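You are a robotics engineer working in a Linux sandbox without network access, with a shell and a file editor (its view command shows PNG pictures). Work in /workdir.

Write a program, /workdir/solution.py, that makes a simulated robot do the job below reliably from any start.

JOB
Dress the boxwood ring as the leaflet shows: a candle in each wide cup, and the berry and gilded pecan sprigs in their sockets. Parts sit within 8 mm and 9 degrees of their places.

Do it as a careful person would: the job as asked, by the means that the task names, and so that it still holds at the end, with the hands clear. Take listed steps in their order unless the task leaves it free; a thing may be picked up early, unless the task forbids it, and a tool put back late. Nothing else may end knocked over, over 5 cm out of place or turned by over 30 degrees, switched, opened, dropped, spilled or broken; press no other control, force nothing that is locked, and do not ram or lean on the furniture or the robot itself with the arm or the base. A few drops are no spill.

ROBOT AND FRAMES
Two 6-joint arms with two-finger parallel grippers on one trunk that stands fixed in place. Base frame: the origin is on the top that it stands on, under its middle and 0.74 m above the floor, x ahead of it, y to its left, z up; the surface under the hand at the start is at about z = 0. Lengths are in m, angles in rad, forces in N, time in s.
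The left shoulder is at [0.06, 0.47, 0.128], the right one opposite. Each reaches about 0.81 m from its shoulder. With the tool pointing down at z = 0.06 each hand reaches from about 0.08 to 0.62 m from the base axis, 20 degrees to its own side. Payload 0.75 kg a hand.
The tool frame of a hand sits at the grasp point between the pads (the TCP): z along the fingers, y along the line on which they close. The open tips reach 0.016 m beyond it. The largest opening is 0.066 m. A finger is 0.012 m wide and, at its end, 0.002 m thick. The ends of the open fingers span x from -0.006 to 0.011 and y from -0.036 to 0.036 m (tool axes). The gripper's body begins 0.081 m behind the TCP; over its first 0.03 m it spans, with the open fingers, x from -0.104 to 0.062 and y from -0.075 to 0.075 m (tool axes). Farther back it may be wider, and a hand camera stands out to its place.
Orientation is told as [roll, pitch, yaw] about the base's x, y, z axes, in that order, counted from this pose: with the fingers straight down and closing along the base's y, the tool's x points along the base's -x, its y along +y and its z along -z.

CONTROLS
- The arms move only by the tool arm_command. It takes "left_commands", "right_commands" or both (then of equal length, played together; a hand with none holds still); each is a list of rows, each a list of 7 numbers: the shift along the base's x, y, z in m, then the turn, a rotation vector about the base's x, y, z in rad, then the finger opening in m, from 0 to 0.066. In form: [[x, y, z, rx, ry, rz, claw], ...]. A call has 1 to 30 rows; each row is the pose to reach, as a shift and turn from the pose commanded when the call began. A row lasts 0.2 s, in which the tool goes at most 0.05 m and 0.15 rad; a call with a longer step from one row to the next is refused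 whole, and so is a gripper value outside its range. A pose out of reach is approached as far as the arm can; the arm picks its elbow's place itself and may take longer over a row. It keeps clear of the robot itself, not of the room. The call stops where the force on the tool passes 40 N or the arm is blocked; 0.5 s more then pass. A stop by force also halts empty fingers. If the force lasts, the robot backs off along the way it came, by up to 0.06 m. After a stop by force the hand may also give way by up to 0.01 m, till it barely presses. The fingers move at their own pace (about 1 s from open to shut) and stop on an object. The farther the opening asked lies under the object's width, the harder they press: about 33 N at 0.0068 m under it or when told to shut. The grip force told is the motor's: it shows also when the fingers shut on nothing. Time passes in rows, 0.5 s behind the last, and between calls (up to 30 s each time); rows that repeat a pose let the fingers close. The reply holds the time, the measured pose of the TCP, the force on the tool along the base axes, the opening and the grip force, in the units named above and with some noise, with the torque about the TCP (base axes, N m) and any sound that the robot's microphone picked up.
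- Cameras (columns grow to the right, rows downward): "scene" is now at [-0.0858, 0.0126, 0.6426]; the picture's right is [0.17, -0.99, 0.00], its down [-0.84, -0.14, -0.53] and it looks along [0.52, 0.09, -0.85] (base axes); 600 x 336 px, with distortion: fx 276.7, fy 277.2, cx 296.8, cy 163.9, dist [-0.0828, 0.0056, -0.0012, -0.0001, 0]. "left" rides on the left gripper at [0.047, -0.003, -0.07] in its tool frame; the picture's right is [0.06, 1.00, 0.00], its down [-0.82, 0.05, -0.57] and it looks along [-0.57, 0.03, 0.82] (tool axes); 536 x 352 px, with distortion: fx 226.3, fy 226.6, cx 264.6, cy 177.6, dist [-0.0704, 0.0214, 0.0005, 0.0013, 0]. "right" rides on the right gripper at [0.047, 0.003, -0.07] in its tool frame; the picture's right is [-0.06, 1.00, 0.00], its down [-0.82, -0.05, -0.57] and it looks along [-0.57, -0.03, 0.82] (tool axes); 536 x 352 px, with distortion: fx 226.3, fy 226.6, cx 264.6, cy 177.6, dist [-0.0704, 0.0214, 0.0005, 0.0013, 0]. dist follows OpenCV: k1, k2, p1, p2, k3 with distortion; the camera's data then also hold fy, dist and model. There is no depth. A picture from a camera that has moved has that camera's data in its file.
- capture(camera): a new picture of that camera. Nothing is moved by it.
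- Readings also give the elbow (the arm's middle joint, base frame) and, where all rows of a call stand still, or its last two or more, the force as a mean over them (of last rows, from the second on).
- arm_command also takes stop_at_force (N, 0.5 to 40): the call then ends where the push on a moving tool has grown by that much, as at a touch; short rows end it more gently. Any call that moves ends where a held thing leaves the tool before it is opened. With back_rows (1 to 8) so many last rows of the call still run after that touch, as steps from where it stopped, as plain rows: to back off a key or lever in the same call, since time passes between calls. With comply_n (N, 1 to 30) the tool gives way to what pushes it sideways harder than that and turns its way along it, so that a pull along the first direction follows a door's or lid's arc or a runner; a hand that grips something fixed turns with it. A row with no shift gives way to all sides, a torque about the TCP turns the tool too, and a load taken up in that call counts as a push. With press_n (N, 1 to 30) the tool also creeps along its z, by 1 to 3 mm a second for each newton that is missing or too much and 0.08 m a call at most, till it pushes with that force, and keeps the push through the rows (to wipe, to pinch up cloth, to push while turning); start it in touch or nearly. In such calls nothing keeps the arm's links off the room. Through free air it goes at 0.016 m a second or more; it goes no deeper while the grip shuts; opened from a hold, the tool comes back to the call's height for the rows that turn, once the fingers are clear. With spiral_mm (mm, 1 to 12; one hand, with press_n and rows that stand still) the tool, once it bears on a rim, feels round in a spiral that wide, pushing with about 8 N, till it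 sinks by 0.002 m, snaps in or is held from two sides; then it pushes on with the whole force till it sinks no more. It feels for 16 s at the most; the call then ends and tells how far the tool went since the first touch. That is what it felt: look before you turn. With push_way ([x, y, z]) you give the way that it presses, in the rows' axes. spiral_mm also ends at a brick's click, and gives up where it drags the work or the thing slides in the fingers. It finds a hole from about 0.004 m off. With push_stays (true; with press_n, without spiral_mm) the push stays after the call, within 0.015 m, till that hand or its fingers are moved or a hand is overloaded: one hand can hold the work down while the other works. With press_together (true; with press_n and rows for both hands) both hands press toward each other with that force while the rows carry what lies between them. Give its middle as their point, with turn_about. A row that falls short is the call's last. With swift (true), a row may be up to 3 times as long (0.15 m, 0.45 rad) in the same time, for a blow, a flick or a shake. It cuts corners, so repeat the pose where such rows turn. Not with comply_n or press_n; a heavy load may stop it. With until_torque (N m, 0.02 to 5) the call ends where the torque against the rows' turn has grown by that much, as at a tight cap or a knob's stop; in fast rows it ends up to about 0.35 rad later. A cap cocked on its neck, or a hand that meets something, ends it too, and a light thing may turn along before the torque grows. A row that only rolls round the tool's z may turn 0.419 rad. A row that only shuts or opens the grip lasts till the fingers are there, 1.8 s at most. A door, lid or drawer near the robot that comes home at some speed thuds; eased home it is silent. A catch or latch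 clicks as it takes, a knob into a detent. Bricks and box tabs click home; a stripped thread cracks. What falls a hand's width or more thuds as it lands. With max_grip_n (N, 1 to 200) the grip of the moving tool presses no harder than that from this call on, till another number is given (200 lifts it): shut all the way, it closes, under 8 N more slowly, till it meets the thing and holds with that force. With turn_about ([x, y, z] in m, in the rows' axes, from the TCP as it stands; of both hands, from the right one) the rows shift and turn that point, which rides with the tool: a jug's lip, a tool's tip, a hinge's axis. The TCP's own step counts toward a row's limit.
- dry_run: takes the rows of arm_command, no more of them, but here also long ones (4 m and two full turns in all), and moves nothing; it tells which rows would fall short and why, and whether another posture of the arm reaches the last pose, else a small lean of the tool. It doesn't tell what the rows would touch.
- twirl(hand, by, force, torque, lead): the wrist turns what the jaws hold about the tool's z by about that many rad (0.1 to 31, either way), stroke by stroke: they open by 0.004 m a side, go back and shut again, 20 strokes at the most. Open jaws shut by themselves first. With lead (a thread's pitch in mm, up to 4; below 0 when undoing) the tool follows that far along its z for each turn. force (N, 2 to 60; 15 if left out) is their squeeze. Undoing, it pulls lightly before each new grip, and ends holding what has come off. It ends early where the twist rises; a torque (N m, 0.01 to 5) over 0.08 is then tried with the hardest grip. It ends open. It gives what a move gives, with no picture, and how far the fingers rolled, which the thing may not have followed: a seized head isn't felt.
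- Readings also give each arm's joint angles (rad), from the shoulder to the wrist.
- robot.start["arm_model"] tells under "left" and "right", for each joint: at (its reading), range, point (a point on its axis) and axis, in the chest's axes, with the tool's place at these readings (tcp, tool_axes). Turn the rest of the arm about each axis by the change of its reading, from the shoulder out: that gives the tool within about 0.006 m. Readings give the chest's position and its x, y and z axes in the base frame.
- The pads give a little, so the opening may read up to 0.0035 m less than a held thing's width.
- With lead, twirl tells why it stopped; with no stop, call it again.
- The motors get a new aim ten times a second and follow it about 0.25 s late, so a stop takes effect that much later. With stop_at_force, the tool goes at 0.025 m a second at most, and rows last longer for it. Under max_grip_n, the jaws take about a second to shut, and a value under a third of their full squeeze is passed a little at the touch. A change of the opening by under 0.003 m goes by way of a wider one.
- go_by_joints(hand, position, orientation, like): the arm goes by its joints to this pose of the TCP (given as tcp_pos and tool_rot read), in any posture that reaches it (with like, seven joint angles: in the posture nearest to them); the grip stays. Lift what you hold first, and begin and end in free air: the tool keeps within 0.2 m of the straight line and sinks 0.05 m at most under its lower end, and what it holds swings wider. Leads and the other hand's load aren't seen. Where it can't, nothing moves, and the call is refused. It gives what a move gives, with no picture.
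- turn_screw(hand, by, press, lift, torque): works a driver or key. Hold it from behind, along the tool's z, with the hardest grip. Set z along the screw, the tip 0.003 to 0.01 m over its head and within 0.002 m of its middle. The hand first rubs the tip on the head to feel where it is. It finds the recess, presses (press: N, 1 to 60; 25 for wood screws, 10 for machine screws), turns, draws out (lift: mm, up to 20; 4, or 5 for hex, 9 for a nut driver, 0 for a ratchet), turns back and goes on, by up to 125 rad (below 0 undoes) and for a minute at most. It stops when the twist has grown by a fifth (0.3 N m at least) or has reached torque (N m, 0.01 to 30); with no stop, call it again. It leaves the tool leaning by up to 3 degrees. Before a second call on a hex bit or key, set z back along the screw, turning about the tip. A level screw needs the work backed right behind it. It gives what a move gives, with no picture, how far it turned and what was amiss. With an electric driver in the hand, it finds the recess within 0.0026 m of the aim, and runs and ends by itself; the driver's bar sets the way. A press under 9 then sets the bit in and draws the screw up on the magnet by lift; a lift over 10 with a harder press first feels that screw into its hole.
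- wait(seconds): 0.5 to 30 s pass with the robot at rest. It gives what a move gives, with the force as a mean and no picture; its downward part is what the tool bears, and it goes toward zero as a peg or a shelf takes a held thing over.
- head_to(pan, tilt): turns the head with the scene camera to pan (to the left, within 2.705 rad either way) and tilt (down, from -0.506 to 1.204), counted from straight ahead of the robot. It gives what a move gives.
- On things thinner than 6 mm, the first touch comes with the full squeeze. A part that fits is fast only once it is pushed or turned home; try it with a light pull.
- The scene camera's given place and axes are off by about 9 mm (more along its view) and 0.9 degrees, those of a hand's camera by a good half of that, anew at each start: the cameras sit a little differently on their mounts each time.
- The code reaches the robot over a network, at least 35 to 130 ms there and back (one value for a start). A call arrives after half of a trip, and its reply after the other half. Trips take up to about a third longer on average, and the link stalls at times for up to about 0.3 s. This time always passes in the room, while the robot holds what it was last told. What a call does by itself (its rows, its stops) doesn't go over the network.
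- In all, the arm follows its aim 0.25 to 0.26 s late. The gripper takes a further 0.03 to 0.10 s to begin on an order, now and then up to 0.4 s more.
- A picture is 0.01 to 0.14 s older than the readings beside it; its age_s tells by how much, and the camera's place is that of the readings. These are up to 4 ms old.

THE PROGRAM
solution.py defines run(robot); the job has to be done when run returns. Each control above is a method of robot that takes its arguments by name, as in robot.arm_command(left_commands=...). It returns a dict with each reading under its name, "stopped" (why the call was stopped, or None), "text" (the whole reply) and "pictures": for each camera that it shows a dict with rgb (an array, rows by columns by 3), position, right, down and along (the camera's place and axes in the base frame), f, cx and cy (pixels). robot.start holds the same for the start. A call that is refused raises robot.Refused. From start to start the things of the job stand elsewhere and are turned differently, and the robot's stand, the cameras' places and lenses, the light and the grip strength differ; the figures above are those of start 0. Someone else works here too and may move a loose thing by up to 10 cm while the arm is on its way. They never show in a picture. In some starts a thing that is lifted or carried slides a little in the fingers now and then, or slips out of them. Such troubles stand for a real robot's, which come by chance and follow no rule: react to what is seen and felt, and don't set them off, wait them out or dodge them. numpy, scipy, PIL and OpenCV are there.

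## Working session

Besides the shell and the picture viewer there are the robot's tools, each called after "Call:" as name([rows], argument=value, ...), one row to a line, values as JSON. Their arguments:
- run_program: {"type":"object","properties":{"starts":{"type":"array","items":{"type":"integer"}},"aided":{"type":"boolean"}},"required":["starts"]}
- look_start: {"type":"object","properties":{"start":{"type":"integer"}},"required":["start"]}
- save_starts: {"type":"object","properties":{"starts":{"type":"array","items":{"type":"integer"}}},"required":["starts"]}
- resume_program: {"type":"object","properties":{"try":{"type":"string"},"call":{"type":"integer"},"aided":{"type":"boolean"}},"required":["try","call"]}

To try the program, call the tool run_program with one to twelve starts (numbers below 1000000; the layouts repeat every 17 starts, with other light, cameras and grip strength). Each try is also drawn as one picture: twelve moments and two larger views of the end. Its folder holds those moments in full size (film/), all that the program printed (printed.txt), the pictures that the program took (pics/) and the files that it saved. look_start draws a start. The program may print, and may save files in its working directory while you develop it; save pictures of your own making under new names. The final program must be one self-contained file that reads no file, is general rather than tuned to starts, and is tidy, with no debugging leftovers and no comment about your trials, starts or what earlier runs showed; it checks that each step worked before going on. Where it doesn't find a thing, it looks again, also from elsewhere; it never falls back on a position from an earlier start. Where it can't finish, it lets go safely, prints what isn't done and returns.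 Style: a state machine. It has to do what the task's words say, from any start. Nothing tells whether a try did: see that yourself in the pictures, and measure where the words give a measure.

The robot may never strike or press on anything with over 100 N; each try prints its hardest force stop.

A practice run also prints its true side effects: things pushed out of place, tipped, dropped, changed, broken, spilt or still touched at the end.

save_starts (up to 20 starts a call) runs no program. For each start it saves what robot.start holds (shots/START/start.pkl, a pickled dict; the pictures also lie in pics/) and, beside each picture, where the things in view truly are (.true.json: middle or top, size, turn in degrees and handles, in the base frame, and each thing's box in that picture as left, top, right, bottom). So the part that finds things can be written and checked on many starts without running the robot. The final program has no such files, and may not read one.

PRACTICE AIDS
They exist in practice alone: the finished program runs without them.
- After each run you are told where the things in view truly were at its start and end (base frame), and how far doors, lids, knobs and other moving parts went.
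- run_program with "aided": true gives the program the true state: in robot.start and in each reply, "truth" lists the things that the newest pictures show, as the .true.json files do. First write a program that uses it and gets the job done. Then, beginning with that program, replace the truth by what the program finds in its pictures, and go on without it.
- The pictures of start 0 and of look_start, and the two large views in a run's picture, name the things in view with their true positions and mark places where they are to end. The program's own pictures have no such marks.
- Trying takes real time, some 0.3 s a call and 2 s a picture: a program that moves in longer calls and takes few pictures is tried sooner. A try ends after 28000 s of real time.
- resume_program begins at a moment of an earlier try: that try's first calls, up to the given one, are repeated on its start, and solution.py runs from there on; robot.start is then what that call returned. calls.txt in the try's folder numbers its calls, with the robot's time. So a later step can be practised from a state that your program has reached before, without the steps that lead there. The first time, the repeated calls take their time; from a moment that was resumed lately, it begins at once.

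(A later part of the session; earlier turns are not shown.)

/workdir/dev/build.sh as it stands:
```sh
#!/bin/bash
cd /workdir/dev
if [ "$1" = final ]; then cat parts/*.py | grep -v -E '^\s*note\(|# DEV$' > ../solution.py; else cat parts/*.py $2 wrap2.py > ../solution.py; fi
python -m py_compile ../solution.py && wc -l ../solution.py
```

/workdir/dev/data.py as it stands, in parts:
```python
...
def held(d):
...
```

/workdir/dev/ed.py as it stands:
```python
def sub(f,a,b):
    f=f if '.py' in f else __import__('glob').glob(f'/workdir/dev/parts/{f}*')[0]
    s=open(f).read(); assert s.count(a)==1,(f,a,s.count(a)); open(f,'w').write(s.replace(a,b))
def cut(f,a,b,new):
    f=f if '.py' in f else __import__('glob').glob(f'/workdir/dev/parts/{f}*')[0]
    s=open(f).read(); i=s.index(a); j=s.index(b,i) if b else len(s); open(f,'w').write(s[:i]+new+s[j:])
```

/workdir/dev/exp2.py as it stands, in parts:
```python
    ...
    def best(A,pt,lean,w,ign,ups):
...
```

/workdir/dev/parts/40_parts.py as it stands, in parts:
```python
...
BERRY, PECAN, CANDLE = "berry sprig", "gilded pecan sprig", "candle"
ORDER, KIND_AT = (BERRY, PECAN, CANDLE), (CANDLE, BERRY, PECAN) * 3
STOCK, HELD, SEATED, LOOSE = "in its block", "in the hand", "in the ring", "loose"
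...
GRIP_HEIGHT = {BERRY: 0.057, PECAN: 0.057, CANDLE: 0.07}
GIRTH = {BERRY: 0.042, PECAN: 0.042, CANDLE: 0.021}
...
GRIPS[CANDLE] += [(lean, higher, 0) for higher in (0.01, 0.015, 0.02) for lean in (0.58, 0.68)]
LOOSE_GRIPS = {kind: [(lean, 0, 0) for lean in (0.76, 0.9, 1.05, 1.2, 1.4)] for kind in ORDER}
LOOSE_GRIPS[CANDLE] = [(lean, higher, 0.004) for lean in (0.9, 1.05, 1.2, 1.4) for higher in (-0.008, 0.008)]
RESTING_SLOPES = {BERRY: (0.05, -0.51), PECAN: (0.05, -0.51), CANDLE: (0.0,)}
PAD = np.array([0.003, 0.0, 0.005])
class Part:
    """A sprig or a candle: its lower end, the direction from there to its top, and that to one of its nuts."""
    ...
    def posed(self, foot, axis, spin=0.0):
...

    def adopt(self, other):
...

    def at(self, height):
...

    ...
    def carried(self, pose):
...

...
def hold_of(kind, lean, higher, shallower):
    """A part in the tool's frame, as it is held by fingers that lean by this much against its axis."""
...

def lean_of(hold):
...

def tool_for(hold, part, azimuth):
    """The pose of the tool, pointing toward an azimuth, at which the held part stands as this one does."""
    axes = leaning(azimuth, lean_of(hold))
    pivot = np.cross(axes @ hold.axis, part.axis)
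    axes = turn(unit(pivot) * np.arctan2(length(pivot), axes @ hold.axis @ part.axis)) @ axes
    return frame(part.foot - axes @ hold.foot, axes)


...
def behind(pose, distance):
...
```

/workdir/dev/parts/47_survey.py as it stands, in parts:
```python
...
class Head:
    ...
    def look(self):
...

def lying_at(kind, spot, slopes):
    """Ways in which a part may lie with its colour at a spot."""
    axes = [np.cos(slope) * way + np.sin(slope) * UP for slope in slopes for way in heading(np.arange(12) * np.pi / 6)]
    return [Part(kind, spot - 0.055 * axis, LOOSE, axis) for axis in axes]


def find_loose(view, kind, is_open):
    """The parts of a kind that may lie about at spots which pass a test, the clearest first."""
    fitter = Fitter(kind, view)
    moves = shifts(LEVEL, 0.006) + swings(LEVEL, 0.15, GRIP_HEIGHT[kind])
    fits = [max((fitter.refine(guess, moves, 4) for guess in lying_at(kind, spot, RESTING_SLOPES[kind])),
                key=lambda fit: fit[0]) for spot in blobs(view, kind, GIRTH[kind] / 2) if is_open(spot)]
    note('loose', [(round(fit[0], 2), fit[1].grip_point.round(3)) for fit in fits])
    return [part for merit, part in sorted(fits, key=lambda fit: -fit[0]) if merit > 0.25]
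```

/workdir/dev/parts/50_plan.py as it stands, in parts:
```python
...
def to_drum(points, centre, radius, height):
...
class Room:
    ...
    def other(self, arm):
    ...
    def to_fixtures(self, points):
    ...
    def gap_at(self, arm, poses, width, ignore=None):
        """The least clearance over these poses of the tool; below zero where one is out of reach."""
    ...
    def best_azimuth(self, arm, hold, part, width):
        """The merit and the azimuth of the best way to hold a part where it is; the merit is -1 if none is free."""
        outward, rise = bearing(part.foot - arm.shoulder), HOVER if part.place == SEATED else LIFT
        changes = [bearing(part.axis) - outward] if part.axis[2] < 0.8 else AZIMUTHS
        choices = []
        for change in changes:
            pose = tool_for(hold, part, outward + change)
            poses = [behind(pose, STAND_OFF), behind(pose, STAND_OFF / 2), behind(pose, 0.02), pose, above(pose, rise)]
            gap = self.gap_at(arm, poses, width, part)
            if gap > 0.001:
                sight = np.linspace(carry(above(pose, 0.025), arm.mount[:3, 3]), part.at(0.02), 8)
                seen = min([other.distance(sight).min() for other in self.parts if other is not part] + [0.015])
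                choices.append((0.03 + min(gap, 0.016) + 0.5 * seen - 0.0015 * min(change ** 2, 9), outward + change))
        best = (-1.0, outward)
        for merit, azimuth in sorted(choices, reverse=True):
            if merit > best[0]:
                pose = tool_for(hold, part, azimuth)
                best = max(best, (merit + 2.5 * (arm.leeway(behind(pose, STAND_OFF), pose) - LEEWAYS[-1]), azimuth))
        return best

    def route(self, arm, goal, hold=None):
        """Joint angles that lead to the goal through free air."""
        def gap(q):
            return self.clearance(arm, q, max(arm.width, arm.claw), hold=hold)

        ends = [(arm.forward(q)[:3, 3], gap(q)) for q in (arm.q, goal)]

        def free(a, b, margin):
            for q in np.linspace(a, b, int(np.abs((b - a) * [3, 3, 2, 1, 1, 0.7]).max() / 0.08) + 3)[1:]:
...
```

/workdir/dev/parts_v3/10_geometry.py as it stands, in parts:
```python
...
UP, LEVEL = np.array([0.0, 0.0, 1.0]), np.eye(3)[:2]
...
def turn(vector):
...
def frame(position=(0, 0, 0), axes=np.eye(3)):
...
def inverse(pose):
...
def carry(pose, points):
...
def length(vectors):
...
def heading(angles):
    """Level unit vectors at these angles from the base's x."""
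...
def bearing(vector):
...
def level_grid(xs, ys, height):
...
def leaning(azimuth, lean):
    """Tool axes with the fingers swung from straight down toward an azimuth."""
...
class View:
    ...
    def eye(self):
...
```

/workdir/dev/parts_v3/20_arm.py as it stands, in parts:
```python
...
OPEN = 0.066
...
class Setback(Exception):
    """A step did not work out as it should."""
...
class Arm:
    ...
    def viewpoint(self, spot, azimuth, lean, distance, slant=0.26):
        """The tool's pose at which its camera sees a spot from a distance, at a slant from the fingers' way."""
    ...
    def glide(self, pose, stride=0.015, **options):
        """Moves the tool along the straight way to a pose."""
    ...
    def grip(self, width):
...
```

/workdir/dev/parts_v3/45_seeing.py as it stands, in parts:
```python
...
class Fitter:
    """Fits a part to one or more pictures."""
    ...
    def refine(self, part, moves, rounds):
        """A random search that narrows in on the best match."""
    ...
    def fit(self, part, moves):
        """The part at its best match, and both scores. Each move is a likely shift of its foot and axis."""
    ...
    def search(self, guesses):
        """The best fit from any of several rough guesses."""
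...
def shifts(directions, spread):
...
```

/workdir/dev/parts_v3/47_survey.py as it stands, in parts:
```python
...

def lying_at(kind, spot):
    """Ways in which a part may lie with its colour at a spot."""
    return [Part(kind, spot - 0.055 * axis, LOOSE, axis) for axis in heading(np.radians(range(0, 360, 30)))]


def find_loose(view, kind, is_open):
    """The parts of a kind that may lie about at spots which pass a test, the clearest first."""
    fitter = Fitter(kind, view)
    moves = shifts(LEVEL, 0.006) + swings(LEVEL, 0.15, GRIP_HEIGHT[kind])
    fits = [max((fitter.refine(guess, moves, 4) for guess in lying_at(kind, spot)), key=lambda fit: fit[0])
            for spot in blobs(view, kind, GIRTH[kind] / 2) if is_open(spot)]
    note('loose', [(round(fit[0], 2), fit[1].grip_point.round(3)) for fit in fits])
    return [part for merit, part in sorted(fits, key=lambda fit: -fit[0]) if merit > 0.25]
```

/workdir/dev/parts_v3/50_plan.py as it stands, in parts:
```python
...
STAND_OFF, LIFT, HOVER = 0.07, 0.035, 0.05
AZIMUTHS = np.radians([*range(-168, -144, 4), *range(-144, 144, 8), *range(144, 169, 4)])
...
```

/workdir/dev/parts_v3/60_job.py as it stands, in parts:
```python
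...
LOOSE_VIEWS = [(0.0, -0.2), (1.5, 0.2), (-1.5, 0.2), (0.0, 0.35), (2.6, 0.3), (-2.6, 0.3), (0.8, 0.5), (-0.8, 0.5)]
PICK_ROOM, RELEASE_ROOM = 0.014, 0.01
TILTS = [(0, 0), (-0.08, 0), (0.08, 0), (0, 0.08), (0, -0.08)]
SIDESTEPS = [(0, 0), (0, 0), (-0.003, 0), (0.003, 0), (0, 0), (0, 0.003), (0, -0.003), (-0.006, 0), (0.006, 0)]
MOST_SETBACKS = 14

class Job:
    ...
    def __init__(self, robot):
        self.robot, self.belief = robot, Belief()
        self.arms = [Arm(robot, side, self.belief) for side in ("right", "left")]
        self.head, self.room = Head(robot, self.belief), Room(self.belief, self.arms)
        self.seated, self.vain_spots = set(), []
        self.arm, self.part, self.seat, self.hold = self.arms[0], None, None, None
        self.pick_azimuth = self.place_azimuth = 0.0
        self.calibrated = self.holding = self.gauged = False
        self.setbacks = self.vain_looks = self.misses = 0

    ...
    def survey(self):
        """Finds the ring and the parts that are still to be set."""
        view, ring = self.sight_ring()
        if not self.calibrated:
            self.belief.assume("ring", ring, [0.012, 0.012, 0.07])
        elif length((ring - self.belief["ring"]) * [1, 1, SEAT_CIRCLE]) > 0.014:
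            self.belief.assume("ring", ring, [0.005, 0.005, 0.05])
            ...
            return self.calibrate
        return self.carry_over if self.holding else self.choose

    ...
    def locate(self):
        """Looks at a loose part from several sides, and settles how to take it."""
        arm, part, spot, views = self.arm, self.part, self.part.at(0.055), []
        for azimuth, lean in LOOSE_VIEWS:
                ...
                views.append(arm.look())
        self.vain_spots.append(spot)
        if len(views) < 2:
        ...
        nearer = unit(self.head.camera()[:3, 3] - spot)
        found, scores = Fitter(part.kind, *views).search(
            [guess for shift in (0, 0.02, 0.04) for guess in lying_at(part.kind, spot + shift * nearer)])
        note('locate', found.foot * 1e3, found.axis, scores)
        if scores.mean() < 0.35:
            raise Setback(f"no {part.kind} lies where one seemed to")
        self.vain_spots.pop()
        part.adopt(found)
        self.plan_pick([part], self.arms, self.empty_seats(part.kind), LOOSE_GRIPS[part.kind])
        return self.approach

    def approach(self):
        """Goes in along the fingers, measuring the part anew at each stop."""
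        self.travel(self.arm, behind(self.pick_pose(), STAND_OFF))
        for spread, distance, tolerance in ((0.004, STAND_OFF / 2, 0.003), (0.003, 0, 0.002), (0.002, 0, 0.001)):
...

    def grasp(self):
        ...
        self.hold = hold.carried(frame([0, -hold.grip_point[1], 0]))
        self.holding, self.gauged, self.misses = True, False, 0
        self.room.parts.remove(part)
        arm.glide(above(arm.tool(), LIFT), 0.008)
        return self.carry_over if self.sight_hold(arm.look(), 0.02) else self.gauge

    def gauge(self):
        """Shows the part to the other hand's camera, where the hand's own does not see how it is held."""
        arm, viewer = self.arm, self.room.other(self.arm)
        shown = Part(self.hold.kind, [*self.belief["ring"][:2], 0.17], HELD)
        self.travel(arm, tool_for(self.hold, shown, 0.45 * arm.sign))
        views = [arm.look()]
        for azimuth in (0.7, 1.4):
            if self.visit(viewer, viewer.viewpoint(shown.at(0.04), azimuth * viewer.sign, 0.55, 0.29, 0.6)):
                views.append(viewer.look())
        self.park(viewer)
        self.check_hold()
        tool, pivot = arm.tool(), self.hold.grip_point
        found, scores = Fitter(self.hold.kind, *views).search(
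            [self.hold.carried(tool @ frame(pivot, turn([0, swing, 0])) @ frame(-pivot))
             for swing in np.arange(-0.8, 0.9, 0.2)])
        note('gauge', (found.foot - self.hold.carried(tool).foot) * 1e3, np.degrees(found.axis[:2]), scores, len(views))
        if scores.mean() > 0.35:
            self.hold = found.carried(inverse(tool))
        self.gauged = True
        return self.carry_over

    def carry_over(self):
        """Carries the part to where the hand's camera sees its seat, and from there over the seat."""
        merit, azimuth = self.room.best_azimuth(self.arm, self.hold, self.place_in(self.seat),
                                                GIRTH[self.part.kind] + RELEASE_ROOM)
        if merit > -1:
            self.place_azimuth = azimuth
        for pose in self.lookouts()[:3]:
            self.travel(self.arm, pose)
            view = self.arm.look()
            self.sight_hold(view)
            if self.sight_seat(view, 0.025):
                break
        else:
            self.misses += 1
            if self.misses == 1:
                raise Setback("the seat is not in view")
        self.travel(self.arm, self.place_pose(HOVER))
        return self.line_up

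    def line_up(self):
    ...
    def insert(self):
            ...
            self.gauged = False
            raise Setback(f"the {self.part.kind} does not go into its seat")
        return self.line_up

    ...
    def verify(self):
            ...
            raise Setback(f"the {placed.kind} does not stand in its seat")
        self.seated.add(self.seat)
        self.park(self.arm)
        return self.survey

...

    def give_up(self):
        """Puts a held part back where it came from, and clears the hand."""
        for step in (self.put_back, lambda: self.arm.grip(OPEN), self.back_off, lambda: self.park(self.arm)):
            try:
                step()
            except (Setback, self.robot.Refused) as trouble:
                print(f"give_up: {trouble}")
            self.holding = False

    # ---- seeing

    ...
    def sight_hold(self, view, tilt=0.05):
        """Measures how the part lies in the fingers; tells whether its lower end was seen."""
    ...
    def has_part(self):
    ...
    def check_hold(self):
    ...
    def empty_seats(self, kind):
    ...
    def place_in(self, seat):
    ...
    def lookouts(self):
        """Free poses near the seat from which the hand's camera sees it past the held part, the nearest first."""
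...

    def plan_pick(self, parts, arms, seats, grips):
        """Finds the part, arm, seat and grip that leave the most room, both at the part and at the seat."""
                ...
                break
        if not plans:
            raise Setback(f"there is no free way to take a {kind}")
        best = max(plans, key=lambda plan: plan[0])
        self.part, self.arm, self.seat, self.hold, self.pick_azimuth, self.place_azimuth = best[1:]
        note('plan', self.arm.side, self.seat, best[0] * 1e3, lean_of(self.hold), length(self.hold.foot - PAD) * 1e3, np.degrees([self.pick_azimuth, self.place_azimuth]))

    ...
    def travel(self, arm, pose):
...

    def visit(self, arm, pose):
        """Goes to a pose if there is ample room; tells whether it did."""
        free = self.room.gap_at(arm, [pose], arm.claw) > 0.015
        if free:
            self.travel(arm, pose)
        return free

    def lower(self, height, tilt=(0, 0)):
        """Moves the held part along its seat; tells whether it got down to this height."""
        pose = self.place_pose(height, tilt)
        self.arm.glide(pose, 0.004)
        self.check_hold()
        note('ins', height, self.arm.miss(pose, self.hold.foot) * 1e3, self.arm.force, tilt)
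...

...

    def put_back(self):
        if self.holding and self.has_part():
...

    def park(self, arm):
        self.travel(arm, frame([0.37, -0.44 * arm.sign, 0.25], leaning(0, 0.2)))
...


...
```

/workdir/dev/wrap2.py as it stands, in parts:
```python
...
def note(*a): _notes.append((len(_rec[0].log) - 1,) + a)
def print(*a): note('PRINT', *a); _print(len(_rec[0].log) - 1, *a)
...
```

View /workdir/v/a.png

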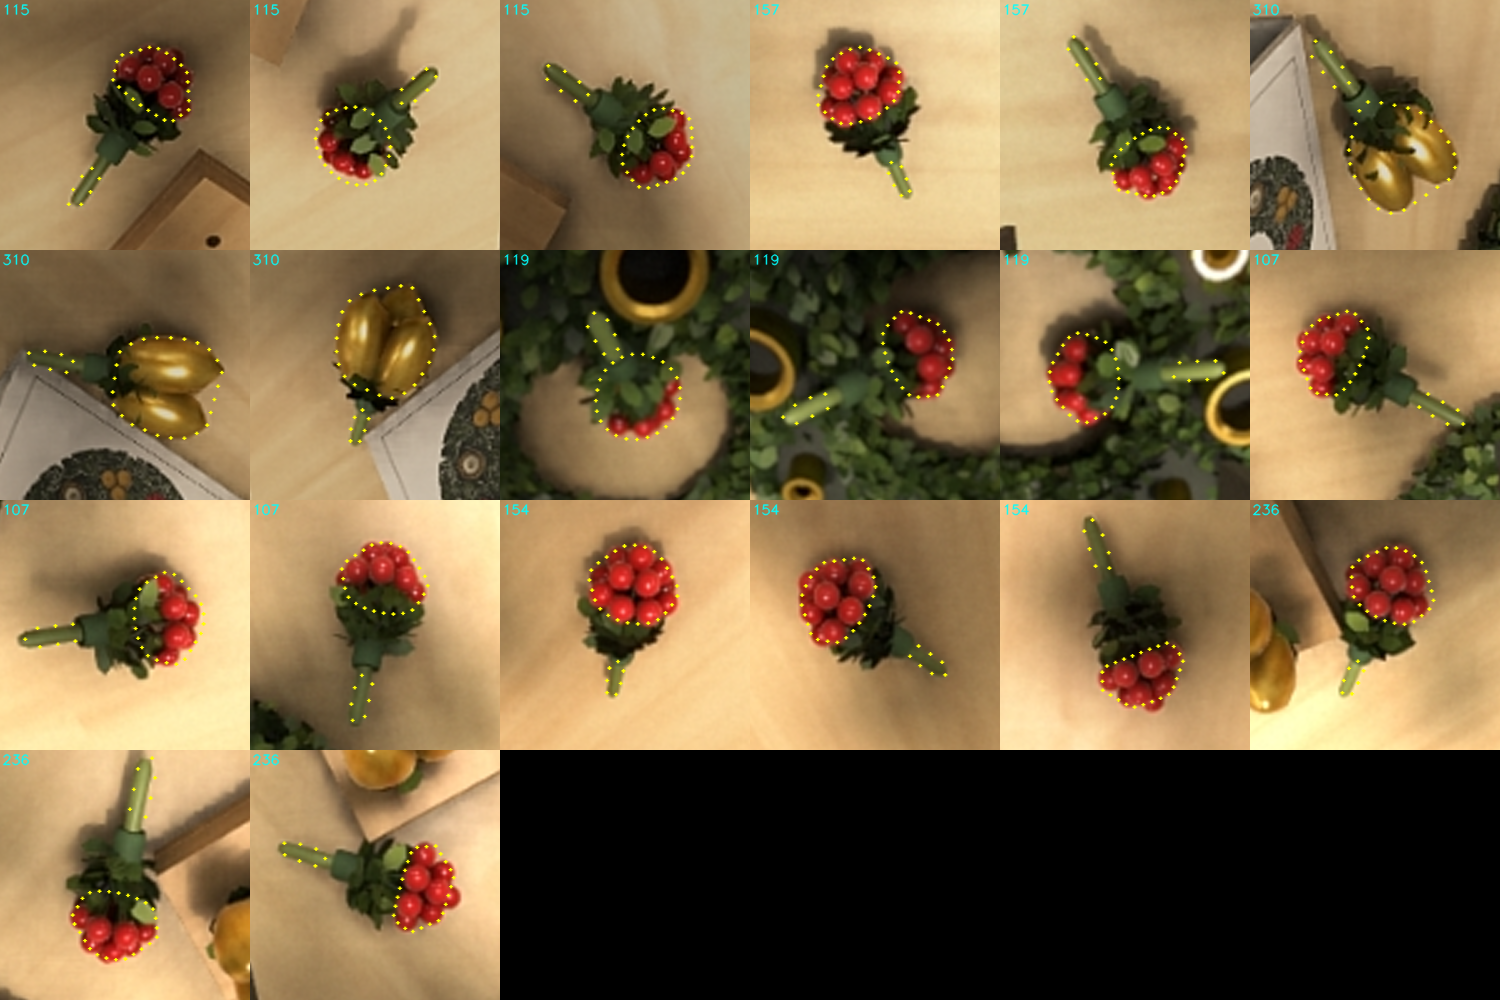

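```bash
cd /workdir/dev; cat > e6.py <<'E'
from ed import *
cut('40','LOOSE_GRIPS = {','RESTING_SLOPES','''LOOSE_GRIPS = {kind: [(lean, 0, shallower) for shallower in ((0.004, 0.007) if kind == CANDLE else (0, 0.007))
                      for lean in (0.9, 0.76, 1.05, 1.3, 1.55, 1.8, 2.05, -1.3, -1.55, -1.8, -2.05)] for kind in ORDER}
''')
sub('40','''def tool_for(hold, part, azimuth):''','''def can_be_set(hold):
    return -0.4 < lean_of(hold) < 1.2


def tool_for(hold, part, azimuth):''')
sub('50','''        changes = [bearing(part.axis) - outward] if part.axis[2] < 0.8 else AZIMUTHS
        choices = []
        for change in changes:
''','''        changes, choices = AZIMUTHS, []
        if abs(part.axis[2]) < 0.8:
            outward, changes = bearing(part.axis * lean_of(hold)), np.linspace(-0.6, 0.6, 7)
        for change in changes:
''')
sub('50','''    def route(self''','''    def resting_pose(self, arm, hold):
        """The tool's pose that lays the held part on a bare spot, turned so that it can be taken at a flat slant."""
        kind, retake = hold.kind, hold_of(hold.kind, *LOOSE_GRIPS[hold.kind][0])
        spots = level_grid(np.arange(0.06, 0.5, 0.04), np.arange(-0.44, 0.45, 0.04), GIRTH[kind] / 2).reshape(-1, 3)
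        spots = spots[np.abs(length(spots - arm.shoulder) - 0.42) < 0.14]
        bare = np.min([self.to_fixtures(spots), to_drum(spots, self.belief["ring"], 0.13, 1),
                       *(to_drum(spots, spot, 0.05, 1) for spot in self.block_spots)], 0)
        for slope, spot, way in itertools.product((0, 0.4, 0.8), spots[np.argsort(-bare)[:12]], np.arange(-3, 3, 0.5)):
            axis = np.cos(slope) * heading(way) + np.sin(slope) * UP
            laid = Part(kind, spot - GRIP_HEIGHT[kind] * heading(way), LOOSE, heading(way))
            poses = [tool_for(hold, laid.posed(laid.foot, axis), bearing(heading(way) * lean_of(hold))),
                     tool_for(retake, laid, way)]
            if all(self.gap_at(arm, [pose, behind(pose, STAND_OFF)], OPEN) > 0.004 for pose in poses):
                return poses[0]
        raise Setback(f"there is no room to lay the {kind} down")

    def route(self''')
# job
sub('60','''        return self.carry_over if self.holding else self.choose''','''        return self.gauge if self.holding else self.choose''')
sub('60','PICK_ROOM, RELEASE_ROOM','GAUGE_VIEWS = [(1.7, 0.3), (0.9, 0.36), (1.3, 0.37), (2.1, 0.3), (1.7, 0.36), (1.1, 0.42)]\nPICK_ROOM, RELEASE_ROOM')
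cut('60','''        arm, part, spot, views = self.arm''','''        self.vain_spots.append(spot)''','''        arm, part, spot = self.arm, self.part, self.part.at(0.055)
        views = self.views_from(arm, 3, [arm.viewpoint(spot, bearing(spot - arm.shoulder) + azimuth, lean, 0.24)
                                         for azimuth, lean in LOOSE_VIEWS])
''')
cut('60','''        found, scores = Fitter(part.kind, *views).search(''','''    def approach''','''        found, scores = Fitter(part.kind, *views).search(
            [guess for shift in (0, 0.025, 0.05) for guess in lying_at(part.kind, spot + shift * nearer)])
        note('locate', found.foot * 1e3, found.axis, scores)
        if scores.mean() < 0.35:
            raise Setback(f"no {part.kind} lies where one seemed to")
        part.adopt(found)
        self.plan_pick([part], self.arms, self.empty_seats(part.kind), LOOSE_GRIPS[part.kind])
        self.vain_spots.pop()
        if self.arm is not arm:
            self.park(arm)
        return self.approach

''')
sub('47','''def lying_at(kind, spot, slopes):
    """Ways in which a part may lie with its colour at a spot."""
    axes = [np.cos(slope) * way + np.sin(slope) * UP for slope in slopes for way in heading(np.arange(12) * np.pi / 6)]
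''','''def lying_at(kind, spot):
    """Ways in which a part may lie with its colour at a spot."""
    axes = [np.cos(slope) * way + np.sin(slope) * UP for slope in RESTING_SLOPES[kind]
            for way in heading(np.linspace(0, 2 * np.pi, round(12 * np.cos(slope)), endpoint=False))]
''')
sub('47','''    fits = [max((fitter.refine(guess, moves, 4) for guess in lying_at(kind, spot, RESTING_SLOPES[kind])),
                key=lambda fit: fit[0]) for spot''','''    fits = [max((fitter.refine(guess, moves, 4) for guess in lying_at(kind, spot)), key=lambda fit: fit[0])
            for spot''')
sub('40','{BERRY: (0.05, -0.51), PECAN: (0.05, -0.51), CANDLE: (0.0,)}','{BERRY: (0.05, -0.51, 1.2), PECAN: (0.05, -0.51, 1.2), CANDLE: (0.0, 0.5, 1.5)}')
sub('60','''        return self.carry_over if self.sight_hold(arm.look(), 0.02) else self.gauge
''','''        if not can_be_set(self.hold):
            return self.lay_down
        return self.carry_over if self.sight_hold(arm.look(), 0.02) and part.place == STOCK else self.gauge
''')
cut('60','''    def gauge(self):''','''        for pose in self.lookouts()''','''    def gauge(self):
        """Shows the part to the other hand's camera, where it is in doubt how it is held."""
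        arm, viewer, kind, pivot = self.arm, self.room.other(self.arm), self.hold.kind, self.hold.grip_point
        self.travel(arm, frame([*self.belief["ring"][:2], 0.23], leaning(0.45 * arm.sign, 0.5)))
        tool, own_view = arm.tool(), arm.look()
        spot = carry(tool, self.hold.at(0.04))
        views = self.views_from(viewer, 2, [viewer.viewpoint(spot, azimuth * viewer.sign, 0.55, distance, 0.6)
                                            for azimuth, distance in GAUGE_VIEWS])
        self.park(viewer)
        self.check_hold()
        if views:
            guesses = [self.hold.carried(tool @ frame(pivot, turn([0, swing, 0])) @ frame(-pivot))
                       for swing in np.arange(-0.8, 0.9, 0.2)]
            found, scores = Fitter(kind, *views).search(guesses)
            note('gauge', found.carried(inverse(tool)).foot * 1e3, found.carried(inverse(tool)).axis, lean_of(found.carried(inverse(tool))), scores, len(views))
            if scores.mean() > 0.35:
                found, scores = Fitter(kind, own_view).fit(found, shifts(np.eye(3), 0.003))
                self.hold = found.carried(inverse(tool))
                note('gauge', self.hold.foot * 1e3, scores)
        self.gauged = True
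        return self.carry_over

    def lay_down(self):
        """Lays the part on the table, to take it anew."""
        pose = self.room.resting_pose(self.arm, self.hold)
        note('lay', pose[:3, 3], pose[:3, 2])
        self.travel(self.arm, behind(pose, STAND_OFF))
        self.arm.glide(pose, 0.006)
        self.arm.grip(GIRTH[self.part.kind] + PICK_ROOM)
        self.holding = False
        return self.recover

    def carry_over(self):
        """Carries the part to where the hand's camera sees its seat, and from there over the seat."""
        for self.seat in sorted(self.empty_seats(self.hold.kind), key=lambda seat: seat != self.seat):
            merit, self.place_azimuth = self.plan_place(self.arm, self.hold, self.seat)
            if merit > -1:
                break
        else:
            self.setbacks += 1
            return self.lay_down
''')
sub('60','''            self.gauged = False
            raise Setback(f"the {self.part.kind} does not go into its seat")''','''            raise Setback(f"the {self.part.kind} does not go into its seat")''')
sub('60','''        self.seated.add(self.seat)
''','''        self.seated.add(self.seat)
        self.vain_spots.clear()
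''')
cut('60','''    def give_up(self):''','''    # ---- seeing''','''    def give_up(self):
        """Lays a held part down, and clears the hands."""
        steps = [self.back_off, self.lay_down] if self.holding and self.has_part() else []
        for step in steps + [self.recover]:
            try:
                step()
            except (Setback, self.robot.Refused) as trouble:
                print(f"{step.__name__}: {trouble}")

''')
cut('60','''    def put_back(self):''','''    def park(''','')
cut('60','''    def visit(self''','''    def lower(''','''    def visit(self, arm, pose):
        """Goes to a pose if there is ample room; tells whether it did."""
        free = self.room.gap_at(arm, [pose], arm.claw) > 0.015
        if free:
            self.travel(arm, pose)
        return free

    def views_from(self, arm, count, poses):
        """Pictures from the first poses that have room."""
        return list(itertools.islice((arm.look() for pose in poses if self.visit(arm, pose)), count))

''')
cut('60','''    def plan_pick(self''','''        if not plans:''','''    def plan_place(self, arm, hold, seat):
        if not can_be_set(hold):
            return -1.0, 0.0
        return self.room.best_azimuth(arm, hold, self.place_in(seat), GIRTH[hold.kind] + RELEASE_ROOM)

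    def plan_pick(self, parts, arms, seats, grips):
        """Finds the part, arm, seat and grip that leave the most room, both at the part and at the seat."""
        kind, plans = parts[0].kind, []
        for arm in arms:
            arm.grip(GIRTH[kind] + PICK_ROOM)
        for (lean, higher, shallower), arm in itertools.product(grips, arms):
            hold = hold_of(kind, lean, higher, shallower)
            picks = [(*self.room.best_azimuth(arm, hold, part, GIRTH[kind] + PICK_ROOM), part) for part in parts]
            at_part, azimuth, part = max(picks, key=lambda pick: pick[0])
            for seat in seats if at_part > -1 else []:
                at_seat = self.plan_place(arm, hold, seat)[0]
                merit = min(at_part, at_seat if at_seat > -1 else 2 * at_part - 0.3)
                if at_seat > -1 or part.place == LOOSE:
                    plans.append((merit - 0.02 * abs(lean - 0.52) * (at_seat > -1) - 0.7 * (higher + shallower),
                                  part, arm, seat, hold, azimuth))
            if any(plan[0] > 0.04 for plan in plans):
                break
''')
sub('60','''        self.part, self.arm, self.seat, self.hold, self.pick_azimuth, self.place_azimuth = best[1:]''','''        self.part, self.arm, self.seat, self.hold, self.pick_azimuth = best[1:]''')
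sub('60','np.degrees([self.pick_azimuth, self.place_azimuth]))','np.degrees([self.pick_azimuth]))')
E
python e6.py && ./build.sh dev faults.py; diff parts_v2/60_job.py parts/60_job.py | grep -n -A12 'def plan_pick' | head -60
```

```text
1655 ../solution.py
329:<     def plan_pick(self, parts):
330-<         """Finds the part and the grip that leave the most room, both where it is and at its seat."""
331----
332:>     def plan_pick(self, parts, arms, seats, grips):
333->         """Finds the part, arm, seat and grip that leave the most room, both at the part and at the seat."""
334-331,338c403,414
335-<         for lean, higher in GRIPS[kind]:
336-<             hold = hold_of(kind, lean, higher)
337-<             place = self.room.best_azimuth(self.arm, hold, self.place_in(self.seat), GIRTH[kind] + RELEASE_ROOM)
338-<             for part in parts if place[0] > -1 else []:
339-<                 pick = self.room.best_azimuth(self.arm, hold, part, GIRTH[kind] + PICK_ROOM)
340-<                 merit = min(pick[0], place[0]) - 0.02 * abs(lean - 0.52) - 0.7 * higher
341-<                 if pick[0] > -1:
342-<                     plans.append((merit, part, hold, pick[1], place[1]))
343----
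344->         for arm in arms:
```

```bash
cd /workdir/dev; cat > e7.py <<'E'
from ed import *
cut('60','''                at_seat = self.plan_place''','''            if any(plan[0] > 0.04''','''                merit = min(at_part, self.plan_place(arm, hold, seat)[0]) - 0.02 * abs(lean - 0.52)
                if part.place == LOOSE and not self.laid_out:
                    merit = max(merit, at_part - REGRIP_COST)
                if merit > -1:
                    plans.append((merit - 0.7 * higher - 1.2 * shallower, part, arm, seat, hold, azimuth))
''')
sub('60','MOST_SETBACKS = 14','REGRIP_COST = 0.018\nMOST_SETBACKS = 14')
sub('60','self.calibrated = self.holding = self.gauged = False','self.calibrated = self.holding = self.gauged = self.laid_out = False')
sub('60','self.holding, self.gauged, self.misses = True, False, 0','self.holding, self.gauged, self.laid_out, self.misses = True, False, False, 0')
sub('60','''        self.holding = False
        return self.recover''','''        self.holding, self.laid_out = False, True
        return self.recover''')
sub('60','''            self.setbacks += 1
            return self.lay_down''','''            return self.lay_down''')
sub('60','''        self.holding, self.laid_out = False, True
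        return self.recover''','''        self.holding, self.laid_out = False, True
        raise Setback(f"the {self.part.kind} had to be laid down")''')
E
python e7.py && ./build.sh dev faults.py
```

```text
1655 ../solution.py
```

Call:
run_program(starts=[0,1,2,3], aided=true)

```text
start 0: the program ran to its end; ended at 997 s after 566 calls; force stops 0; side effects: none; picture: runs/024_start0/film.png
truly, at the start (base frame, m): boxwood ring middle [0.256, 0.002, 0.023], turned -95.0 degrees; berry sprig middle [0.264, -0.256, 0.046], turned -64.0 degrees; berry sprig middle [0.297, -0.322, 0.046], turned -64.0 degrees; berry sprig middle [0.33, -0.388, 0.046], turned -64.0 degrees; gilded pecan sprig middle [0.331, -0.223, 0.046], turned -64.0 degrees; gilded pecan sprig middle [0.364, -0.289, 0.046], turned -64.0 degrees; gilded pecan sprig middle [0.397, -0.355, 0.046], turned -64.0 degrees; short candle middle [0.296, 0.322, 0.055], turned -68.0 degrees; short candle middle [0.322, 0.259, 0.055], turned -68.0 degrees; short candle middle [0.348, 0.197, 0.055], turned -68.0 degrees; candle ring leaflet middle [0.546, 0.084, 0.133], turned -88.0 degrees; sprig block middle [0.33, -0.305, 0.013], turned -64.0 degrees; candle block middle [0.322, 0.259, 0.013], turned -68.0 degrees
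truly, at the end (base frame, m): boxwood ring middle [0.256, 0.002, 0.023], turned -95.0 degrees; berry sprig middle [0.162, -0.412, 0.019], turned -16.0 degrees; berry sprig middle [0.182, 0.047, 0.064], turned -11.0 degrees; berry sprig middle [0.33, -0.388, 0.046], turned -64.0 degrees; gilded pecan sprig middle [0.331, -0.223, 0.046], turned -64.0 degrees; gilded pecan sprig middle [0.364, -0.289, 0.046], turned -64.0 degrees; gilded pecan sprig middle [0.397, -0.355, 0.046], turned -64.0 degrees; short candle middle [0.296, 0.322, 0.055], turned -68.0 degrees; short candle middle [0.322, 0.259, 0.055], turned -68.0 degrees; short candle middle [0.348, 0.197, 0.055], turned -68.0 degrees; sprig block middle [0.33, -0.305, 0.013], turned -64.0 degrees; candle block middle [0.322, 0.259, 0.013], turned -68.0 degrees; candle ring leaflet middle [0.546, 0.084, 0.133], turned -88.0 degrees
148 carry_over: dropped for a test
177 approach: the fingers do not get round the berry sprig
206 approach: the fingers do not get round the berry sprig
233 approach: the fingers do not get round the berry sprig
262 approach: the fingers do not get round the berry sprig
291 approach: the fingers do not get round the berry sprig
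318 approach: the fingers do not get round the berry sprig
345 approach: the fingers do not get round the berry sprig
371 approach: the fingers do not get round the berry sprig
398 approach: the fingers do not get round the berry sprig
427 approach: the fingers do not get round the berry sprig
454 approach: the fingers do not get round the berry sprig
480 approach: the fingers do not get round the berry sprig
507 approach: the fingers do not get round the berry sprig
534 approach: the fingers do not get round the berry sprig
561 approach: the fingers do not get round the berry sprig
566 Not done: 2 of 3 seats lack their berry sprig.
566 Not done: 3 of 3 seats lack their gilded pecan sprig.
566 Not done: 3 of 3 seats lack their candle.

start 1: the program ran to its end; ended at 383 s after 256 calls; force stops 0; side effects: none; picture: runs/024_start1/film.png
truly, at the start (base frame, m): boxwood ring middle [0.269, 0.028, 0.023], turned -91.0 degrees; berry sprig middle [0.188, -0.189, 0.046], turned -60.0 degrees; berry sprig middle [0.225, -0.253, 0.046], turned -60.0 degrees; berry sprig middle [0.261, -0.318, 0.046], turned -60.0 degrees; gilded pecan sprig middle [0.253, -0.153, 0.046], turned -60.0 degrees; gilded pecan sprig middle [0.289, -0.217, 0.046], turned -60.0 degrees; gilded pecan sprig middle [0.326, -0.281, 0.046], turned -60.0 degrees; short candle middle [0.331, 0.372, 0.055], turned -104.0 degrees; short candle middle [0.315, 0.306, 0.055], turned -104.0 degrees; short candle middle [0.299, 0.24, 0.055], turned -104.0 degrees; sprig block middle [0.257, -0.235, 0.013], turned -60.0 degrees; candle ring leaflet middle [0.549, -0.035, 0.133], turned -89.0 degrees; candle block middle [0.315, 0.306, 0.013], turned -104.0 degrees
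truly, at the end (base frame, m): boxwood ring middle [0.269, 0.028, 0.023], turned -91.0 degrees; berry sprig middle [0.332, 0.08, 0.064], turned -63.0 degrees; berry sprig middle [0.187, 0.06, 0.064], turned -36.0 degrees; berry sprig middle [0.446, -0.427, 0.019], turned 75.0 degrees; gilded pecan sprig middle [0.253, -0.153, 0.046], turned -60.0 degrees; gilded pecan sprig middle [0.289, -0.217, 0.046], turned -60.0 degrees; gilded pecan sprig middle [0.326, -0.281, 0.046], turned -60.0 degrees; short candle middle [0.331, 0.372, 0.055], turned -104.0 degrees; short candle middle [0.315, 0.306, 0.055], turned -104.0 degrees; short candle middle [0.299, 0.24, 0.055], turned -104.0 degrees; candle block middle [0.315, 0.306, 0.013], turned -104.0 degrees; sprig block middle [0.257, -0.235, 0.013], turned -60.0 degrees
59 carry_over: dropped for a test
93 lay_down: the berry sprig had to be laid down
174 choose: no berry sprig is in view
180 choose: no berry sprig is in view
186 choose: no berry sprig is in view
192 choose: no berry sprig is in view
198 choose: no berry sprig is in view
204 choose: no berry sprig is in view
210 choose: no berry sprig is in view
216 choose: no berry sprig is in view
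222 choose: no berry sprig is in view
228 choose: no berry sprig is in view
234 choose: no berry sprig is in view
240 choose: no berry sprig is in view
246 choose: no berry sprig is in view
252 choose: no berry sprig is in view
256 Not done: 1 of 3 seats lack their berry sprig.
256 Not done: 3 of 3 seats lack their gilded pecan sprig.
256 Not done: 3 of 3 seats lack their candle.

start 2: the program ran to its end; ended at 890 s after 548 calls; force stops 0; side effects: none; picture: runs/024_start2/film.png
truly, at the start (base frame, m): boxwood ring middle [0.306, 0.026, 0.023], turned -95.0 degrees; berry sprig middle [0.209, -0.183, 0.046], turned -106.0 degrees; berry sprig middle [0.189, -0.254, 0.046], turned -106.0 degrees; berry sprig middle [0.168, -0.325, 0.046], turned -106.0 degrees; gilded pecan sprig middle [0.28, -0.203, 0.046], turned -106.0 degrees; gilded pecan sprig middle [0.26, -0.274, 0.046], turned -106.0 degrees; gilded pecan sprig middle [0.239, -0.346, 0.046], turned -106.0 degrees; short candle middle [0.251, 0.366, 0.055], turned -86.0 degrees; short candle middle [0.255, 0.298, 0.055], turned -86.0 degrees; short candle middle [0.26, 0.23, 0.055], turned -86.0 degrees; candle ring leaflet middle [0.589, -0.024, 0.133], turned -88.0 degrees; sprig block middle [0.224, -0.264, 0.013], turned -106.0 degrees; candle block middle [0.255, 0.298, 0.013], turned -86.0 degrees
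truly, at the end (base frame, m): boxwood ring middle [0.306, 0.026, 0.023], turned -95.0 degrees; berry sprig middle [0.23, 0.063, 0.064], turned 5.0 degrees; berry sprig middle [0.376, 0.076, 0.064], turned -96.0 degrees; berry sprig middle [0.313, -0.06, 0.064], turned -45.0 degrees; gilded pecan sprig middle [0.329, 0.108, 0.064], turned -131.0 degrees; gilded pecan sprig middle [0.224, 0.001, 0.064], turned 124.0 degrees; gilded pecan sprig middle [0.362, -0.04, 0.064], turned -142.0 degrees; short candle middle [0.391, 0.019, 0.073], turned -71.0 degrees; short candle middle [0.27, 0.103, 0.073], turned -54.0 degrees; short candle middle [0.258, -0.044, 0.073], turned -16.0 degrees; candle block middle [0.254, 0.298, 0.013], turned -86.0 degrees; sprig block middle [0.224, -0.264, 0.013], turned -106.0 degrees; cracker bridge middle [0.145, -0.69, 0.012], turned -84.0 degrees
93 carry_over: dropped for a test
119 lay_down: the berry sprig had to be laid down
265 carry_over: dropped for a test
279 locate: no gilded pecan sprig lies where one seemed to
504 carry_over: dropped for a test

start 3: the program ran to its end; ended at 421 s after 279 calls; force stops 0; side effects: none; picture: runs/024_start3/film.png
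truly, at the start (base frame, m): boxwood ring middle [0.268, -0.017, 0.023], turned -81.0 degrees; berry sprig middle [0.115, -0.247, 0.046], turned -60.0 degrees; berry sprig middle [0.152, -0.311, 0.046], turned -60.0 degrees; berry sprig middle [0.19, -0.375, 0.046], turned -60.0 degrees; gilded pecan sprig middle [0.179, -0.21, 0.046], turned -60.0 degrees; gilded pecan sprig middle [0.216, -0.274, 0.046], turned -60.0 degrees; gilded pecan sprig middle [0.254, -0.338, 0.046], turned -60.0 degrees; short candle middle [0.275, 0.349, 0.055], turned -103.0 degrees; short candle middle [0.259, 0.283, 0.055], turned -103.0 degrees; short candle middle [0.244, 0.216, 0.055], turned -103.0 degrees; candle ring leaflet middle [0.536, -0.112, 0.133], turned -85.0 degrees; sprig block middle [0.184, -0.292, 0.013], turned -60.0 degrees; candle block middle [0.259, 0.283, 0.013], turned -103.0 degrees
truly, at the end (base frame, m): boxwood ring middle [0.268, -0.017, 0.023], turned -81.0 degrees; berry sprig middle [0.052, -0.036, 0.019], turned 127.0 degrees; berry sprig middle [0.325, 0.049, 0.064], turned 8.0 degrees; berry sprig middle [0.185, 0.0, 0.064], turned 59.0 degrees; gilded pecan sprig middle [0.181, -0.212, 0.046], turned -59.0 degrees; gilded pecan sprig middle [0.216, -0.274, 0.046], turned -60.0 degrees; gilded pecan sprig middle [0.254, -0.338, 0.046], turned -60.0 degrees; short candle middle [0.275, 0.349, 0.055], turned -103.0 degrees; short candle middle [0.259, 0.283, 0.055], turned -103.0 degrees; short candle middle [0.244, 0.216, 0.055], turned -103.0 degrees; candle block middle [0.259, 0.283, 0.013], turned -103.0 degrees; sprig block middle [0.184, -0.292, 0.013], turned -60.0 degrees; candle ring leaflet middle [0.536, -0.112, 0.133], turned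 -85.0 degrees
63 carry_over: dropped for a test
77 locate: there is no free way to take a berry sprig
147 locate: there is no free way to take a berry sprig
203 locate: there is no free way to take a berry sprig
209 choose: no berry sprig is in view
215 choose: no berry sprig is in view
221 choose: no berry sprig is in view
227 choose: no berry sprig is in view
233 choose: no berry sprig is in view
239 choose: no berry sprig is in view
245 choose: no berry sprig is in view
251 choose: no berry sprig is in view
257 choose: no berry sprig is in view
263 choose: no berry sprig is in view
269 choose: no berry sprig is in view
275 choose: no berry sprig is in view
279 Not done: 1 of 3 seats lack their berry sprig.
279 Not done: 3 of 3 seats lack their gilded pecan sprig.
279 Not done: 3 of 3 seats lack their candle.
```

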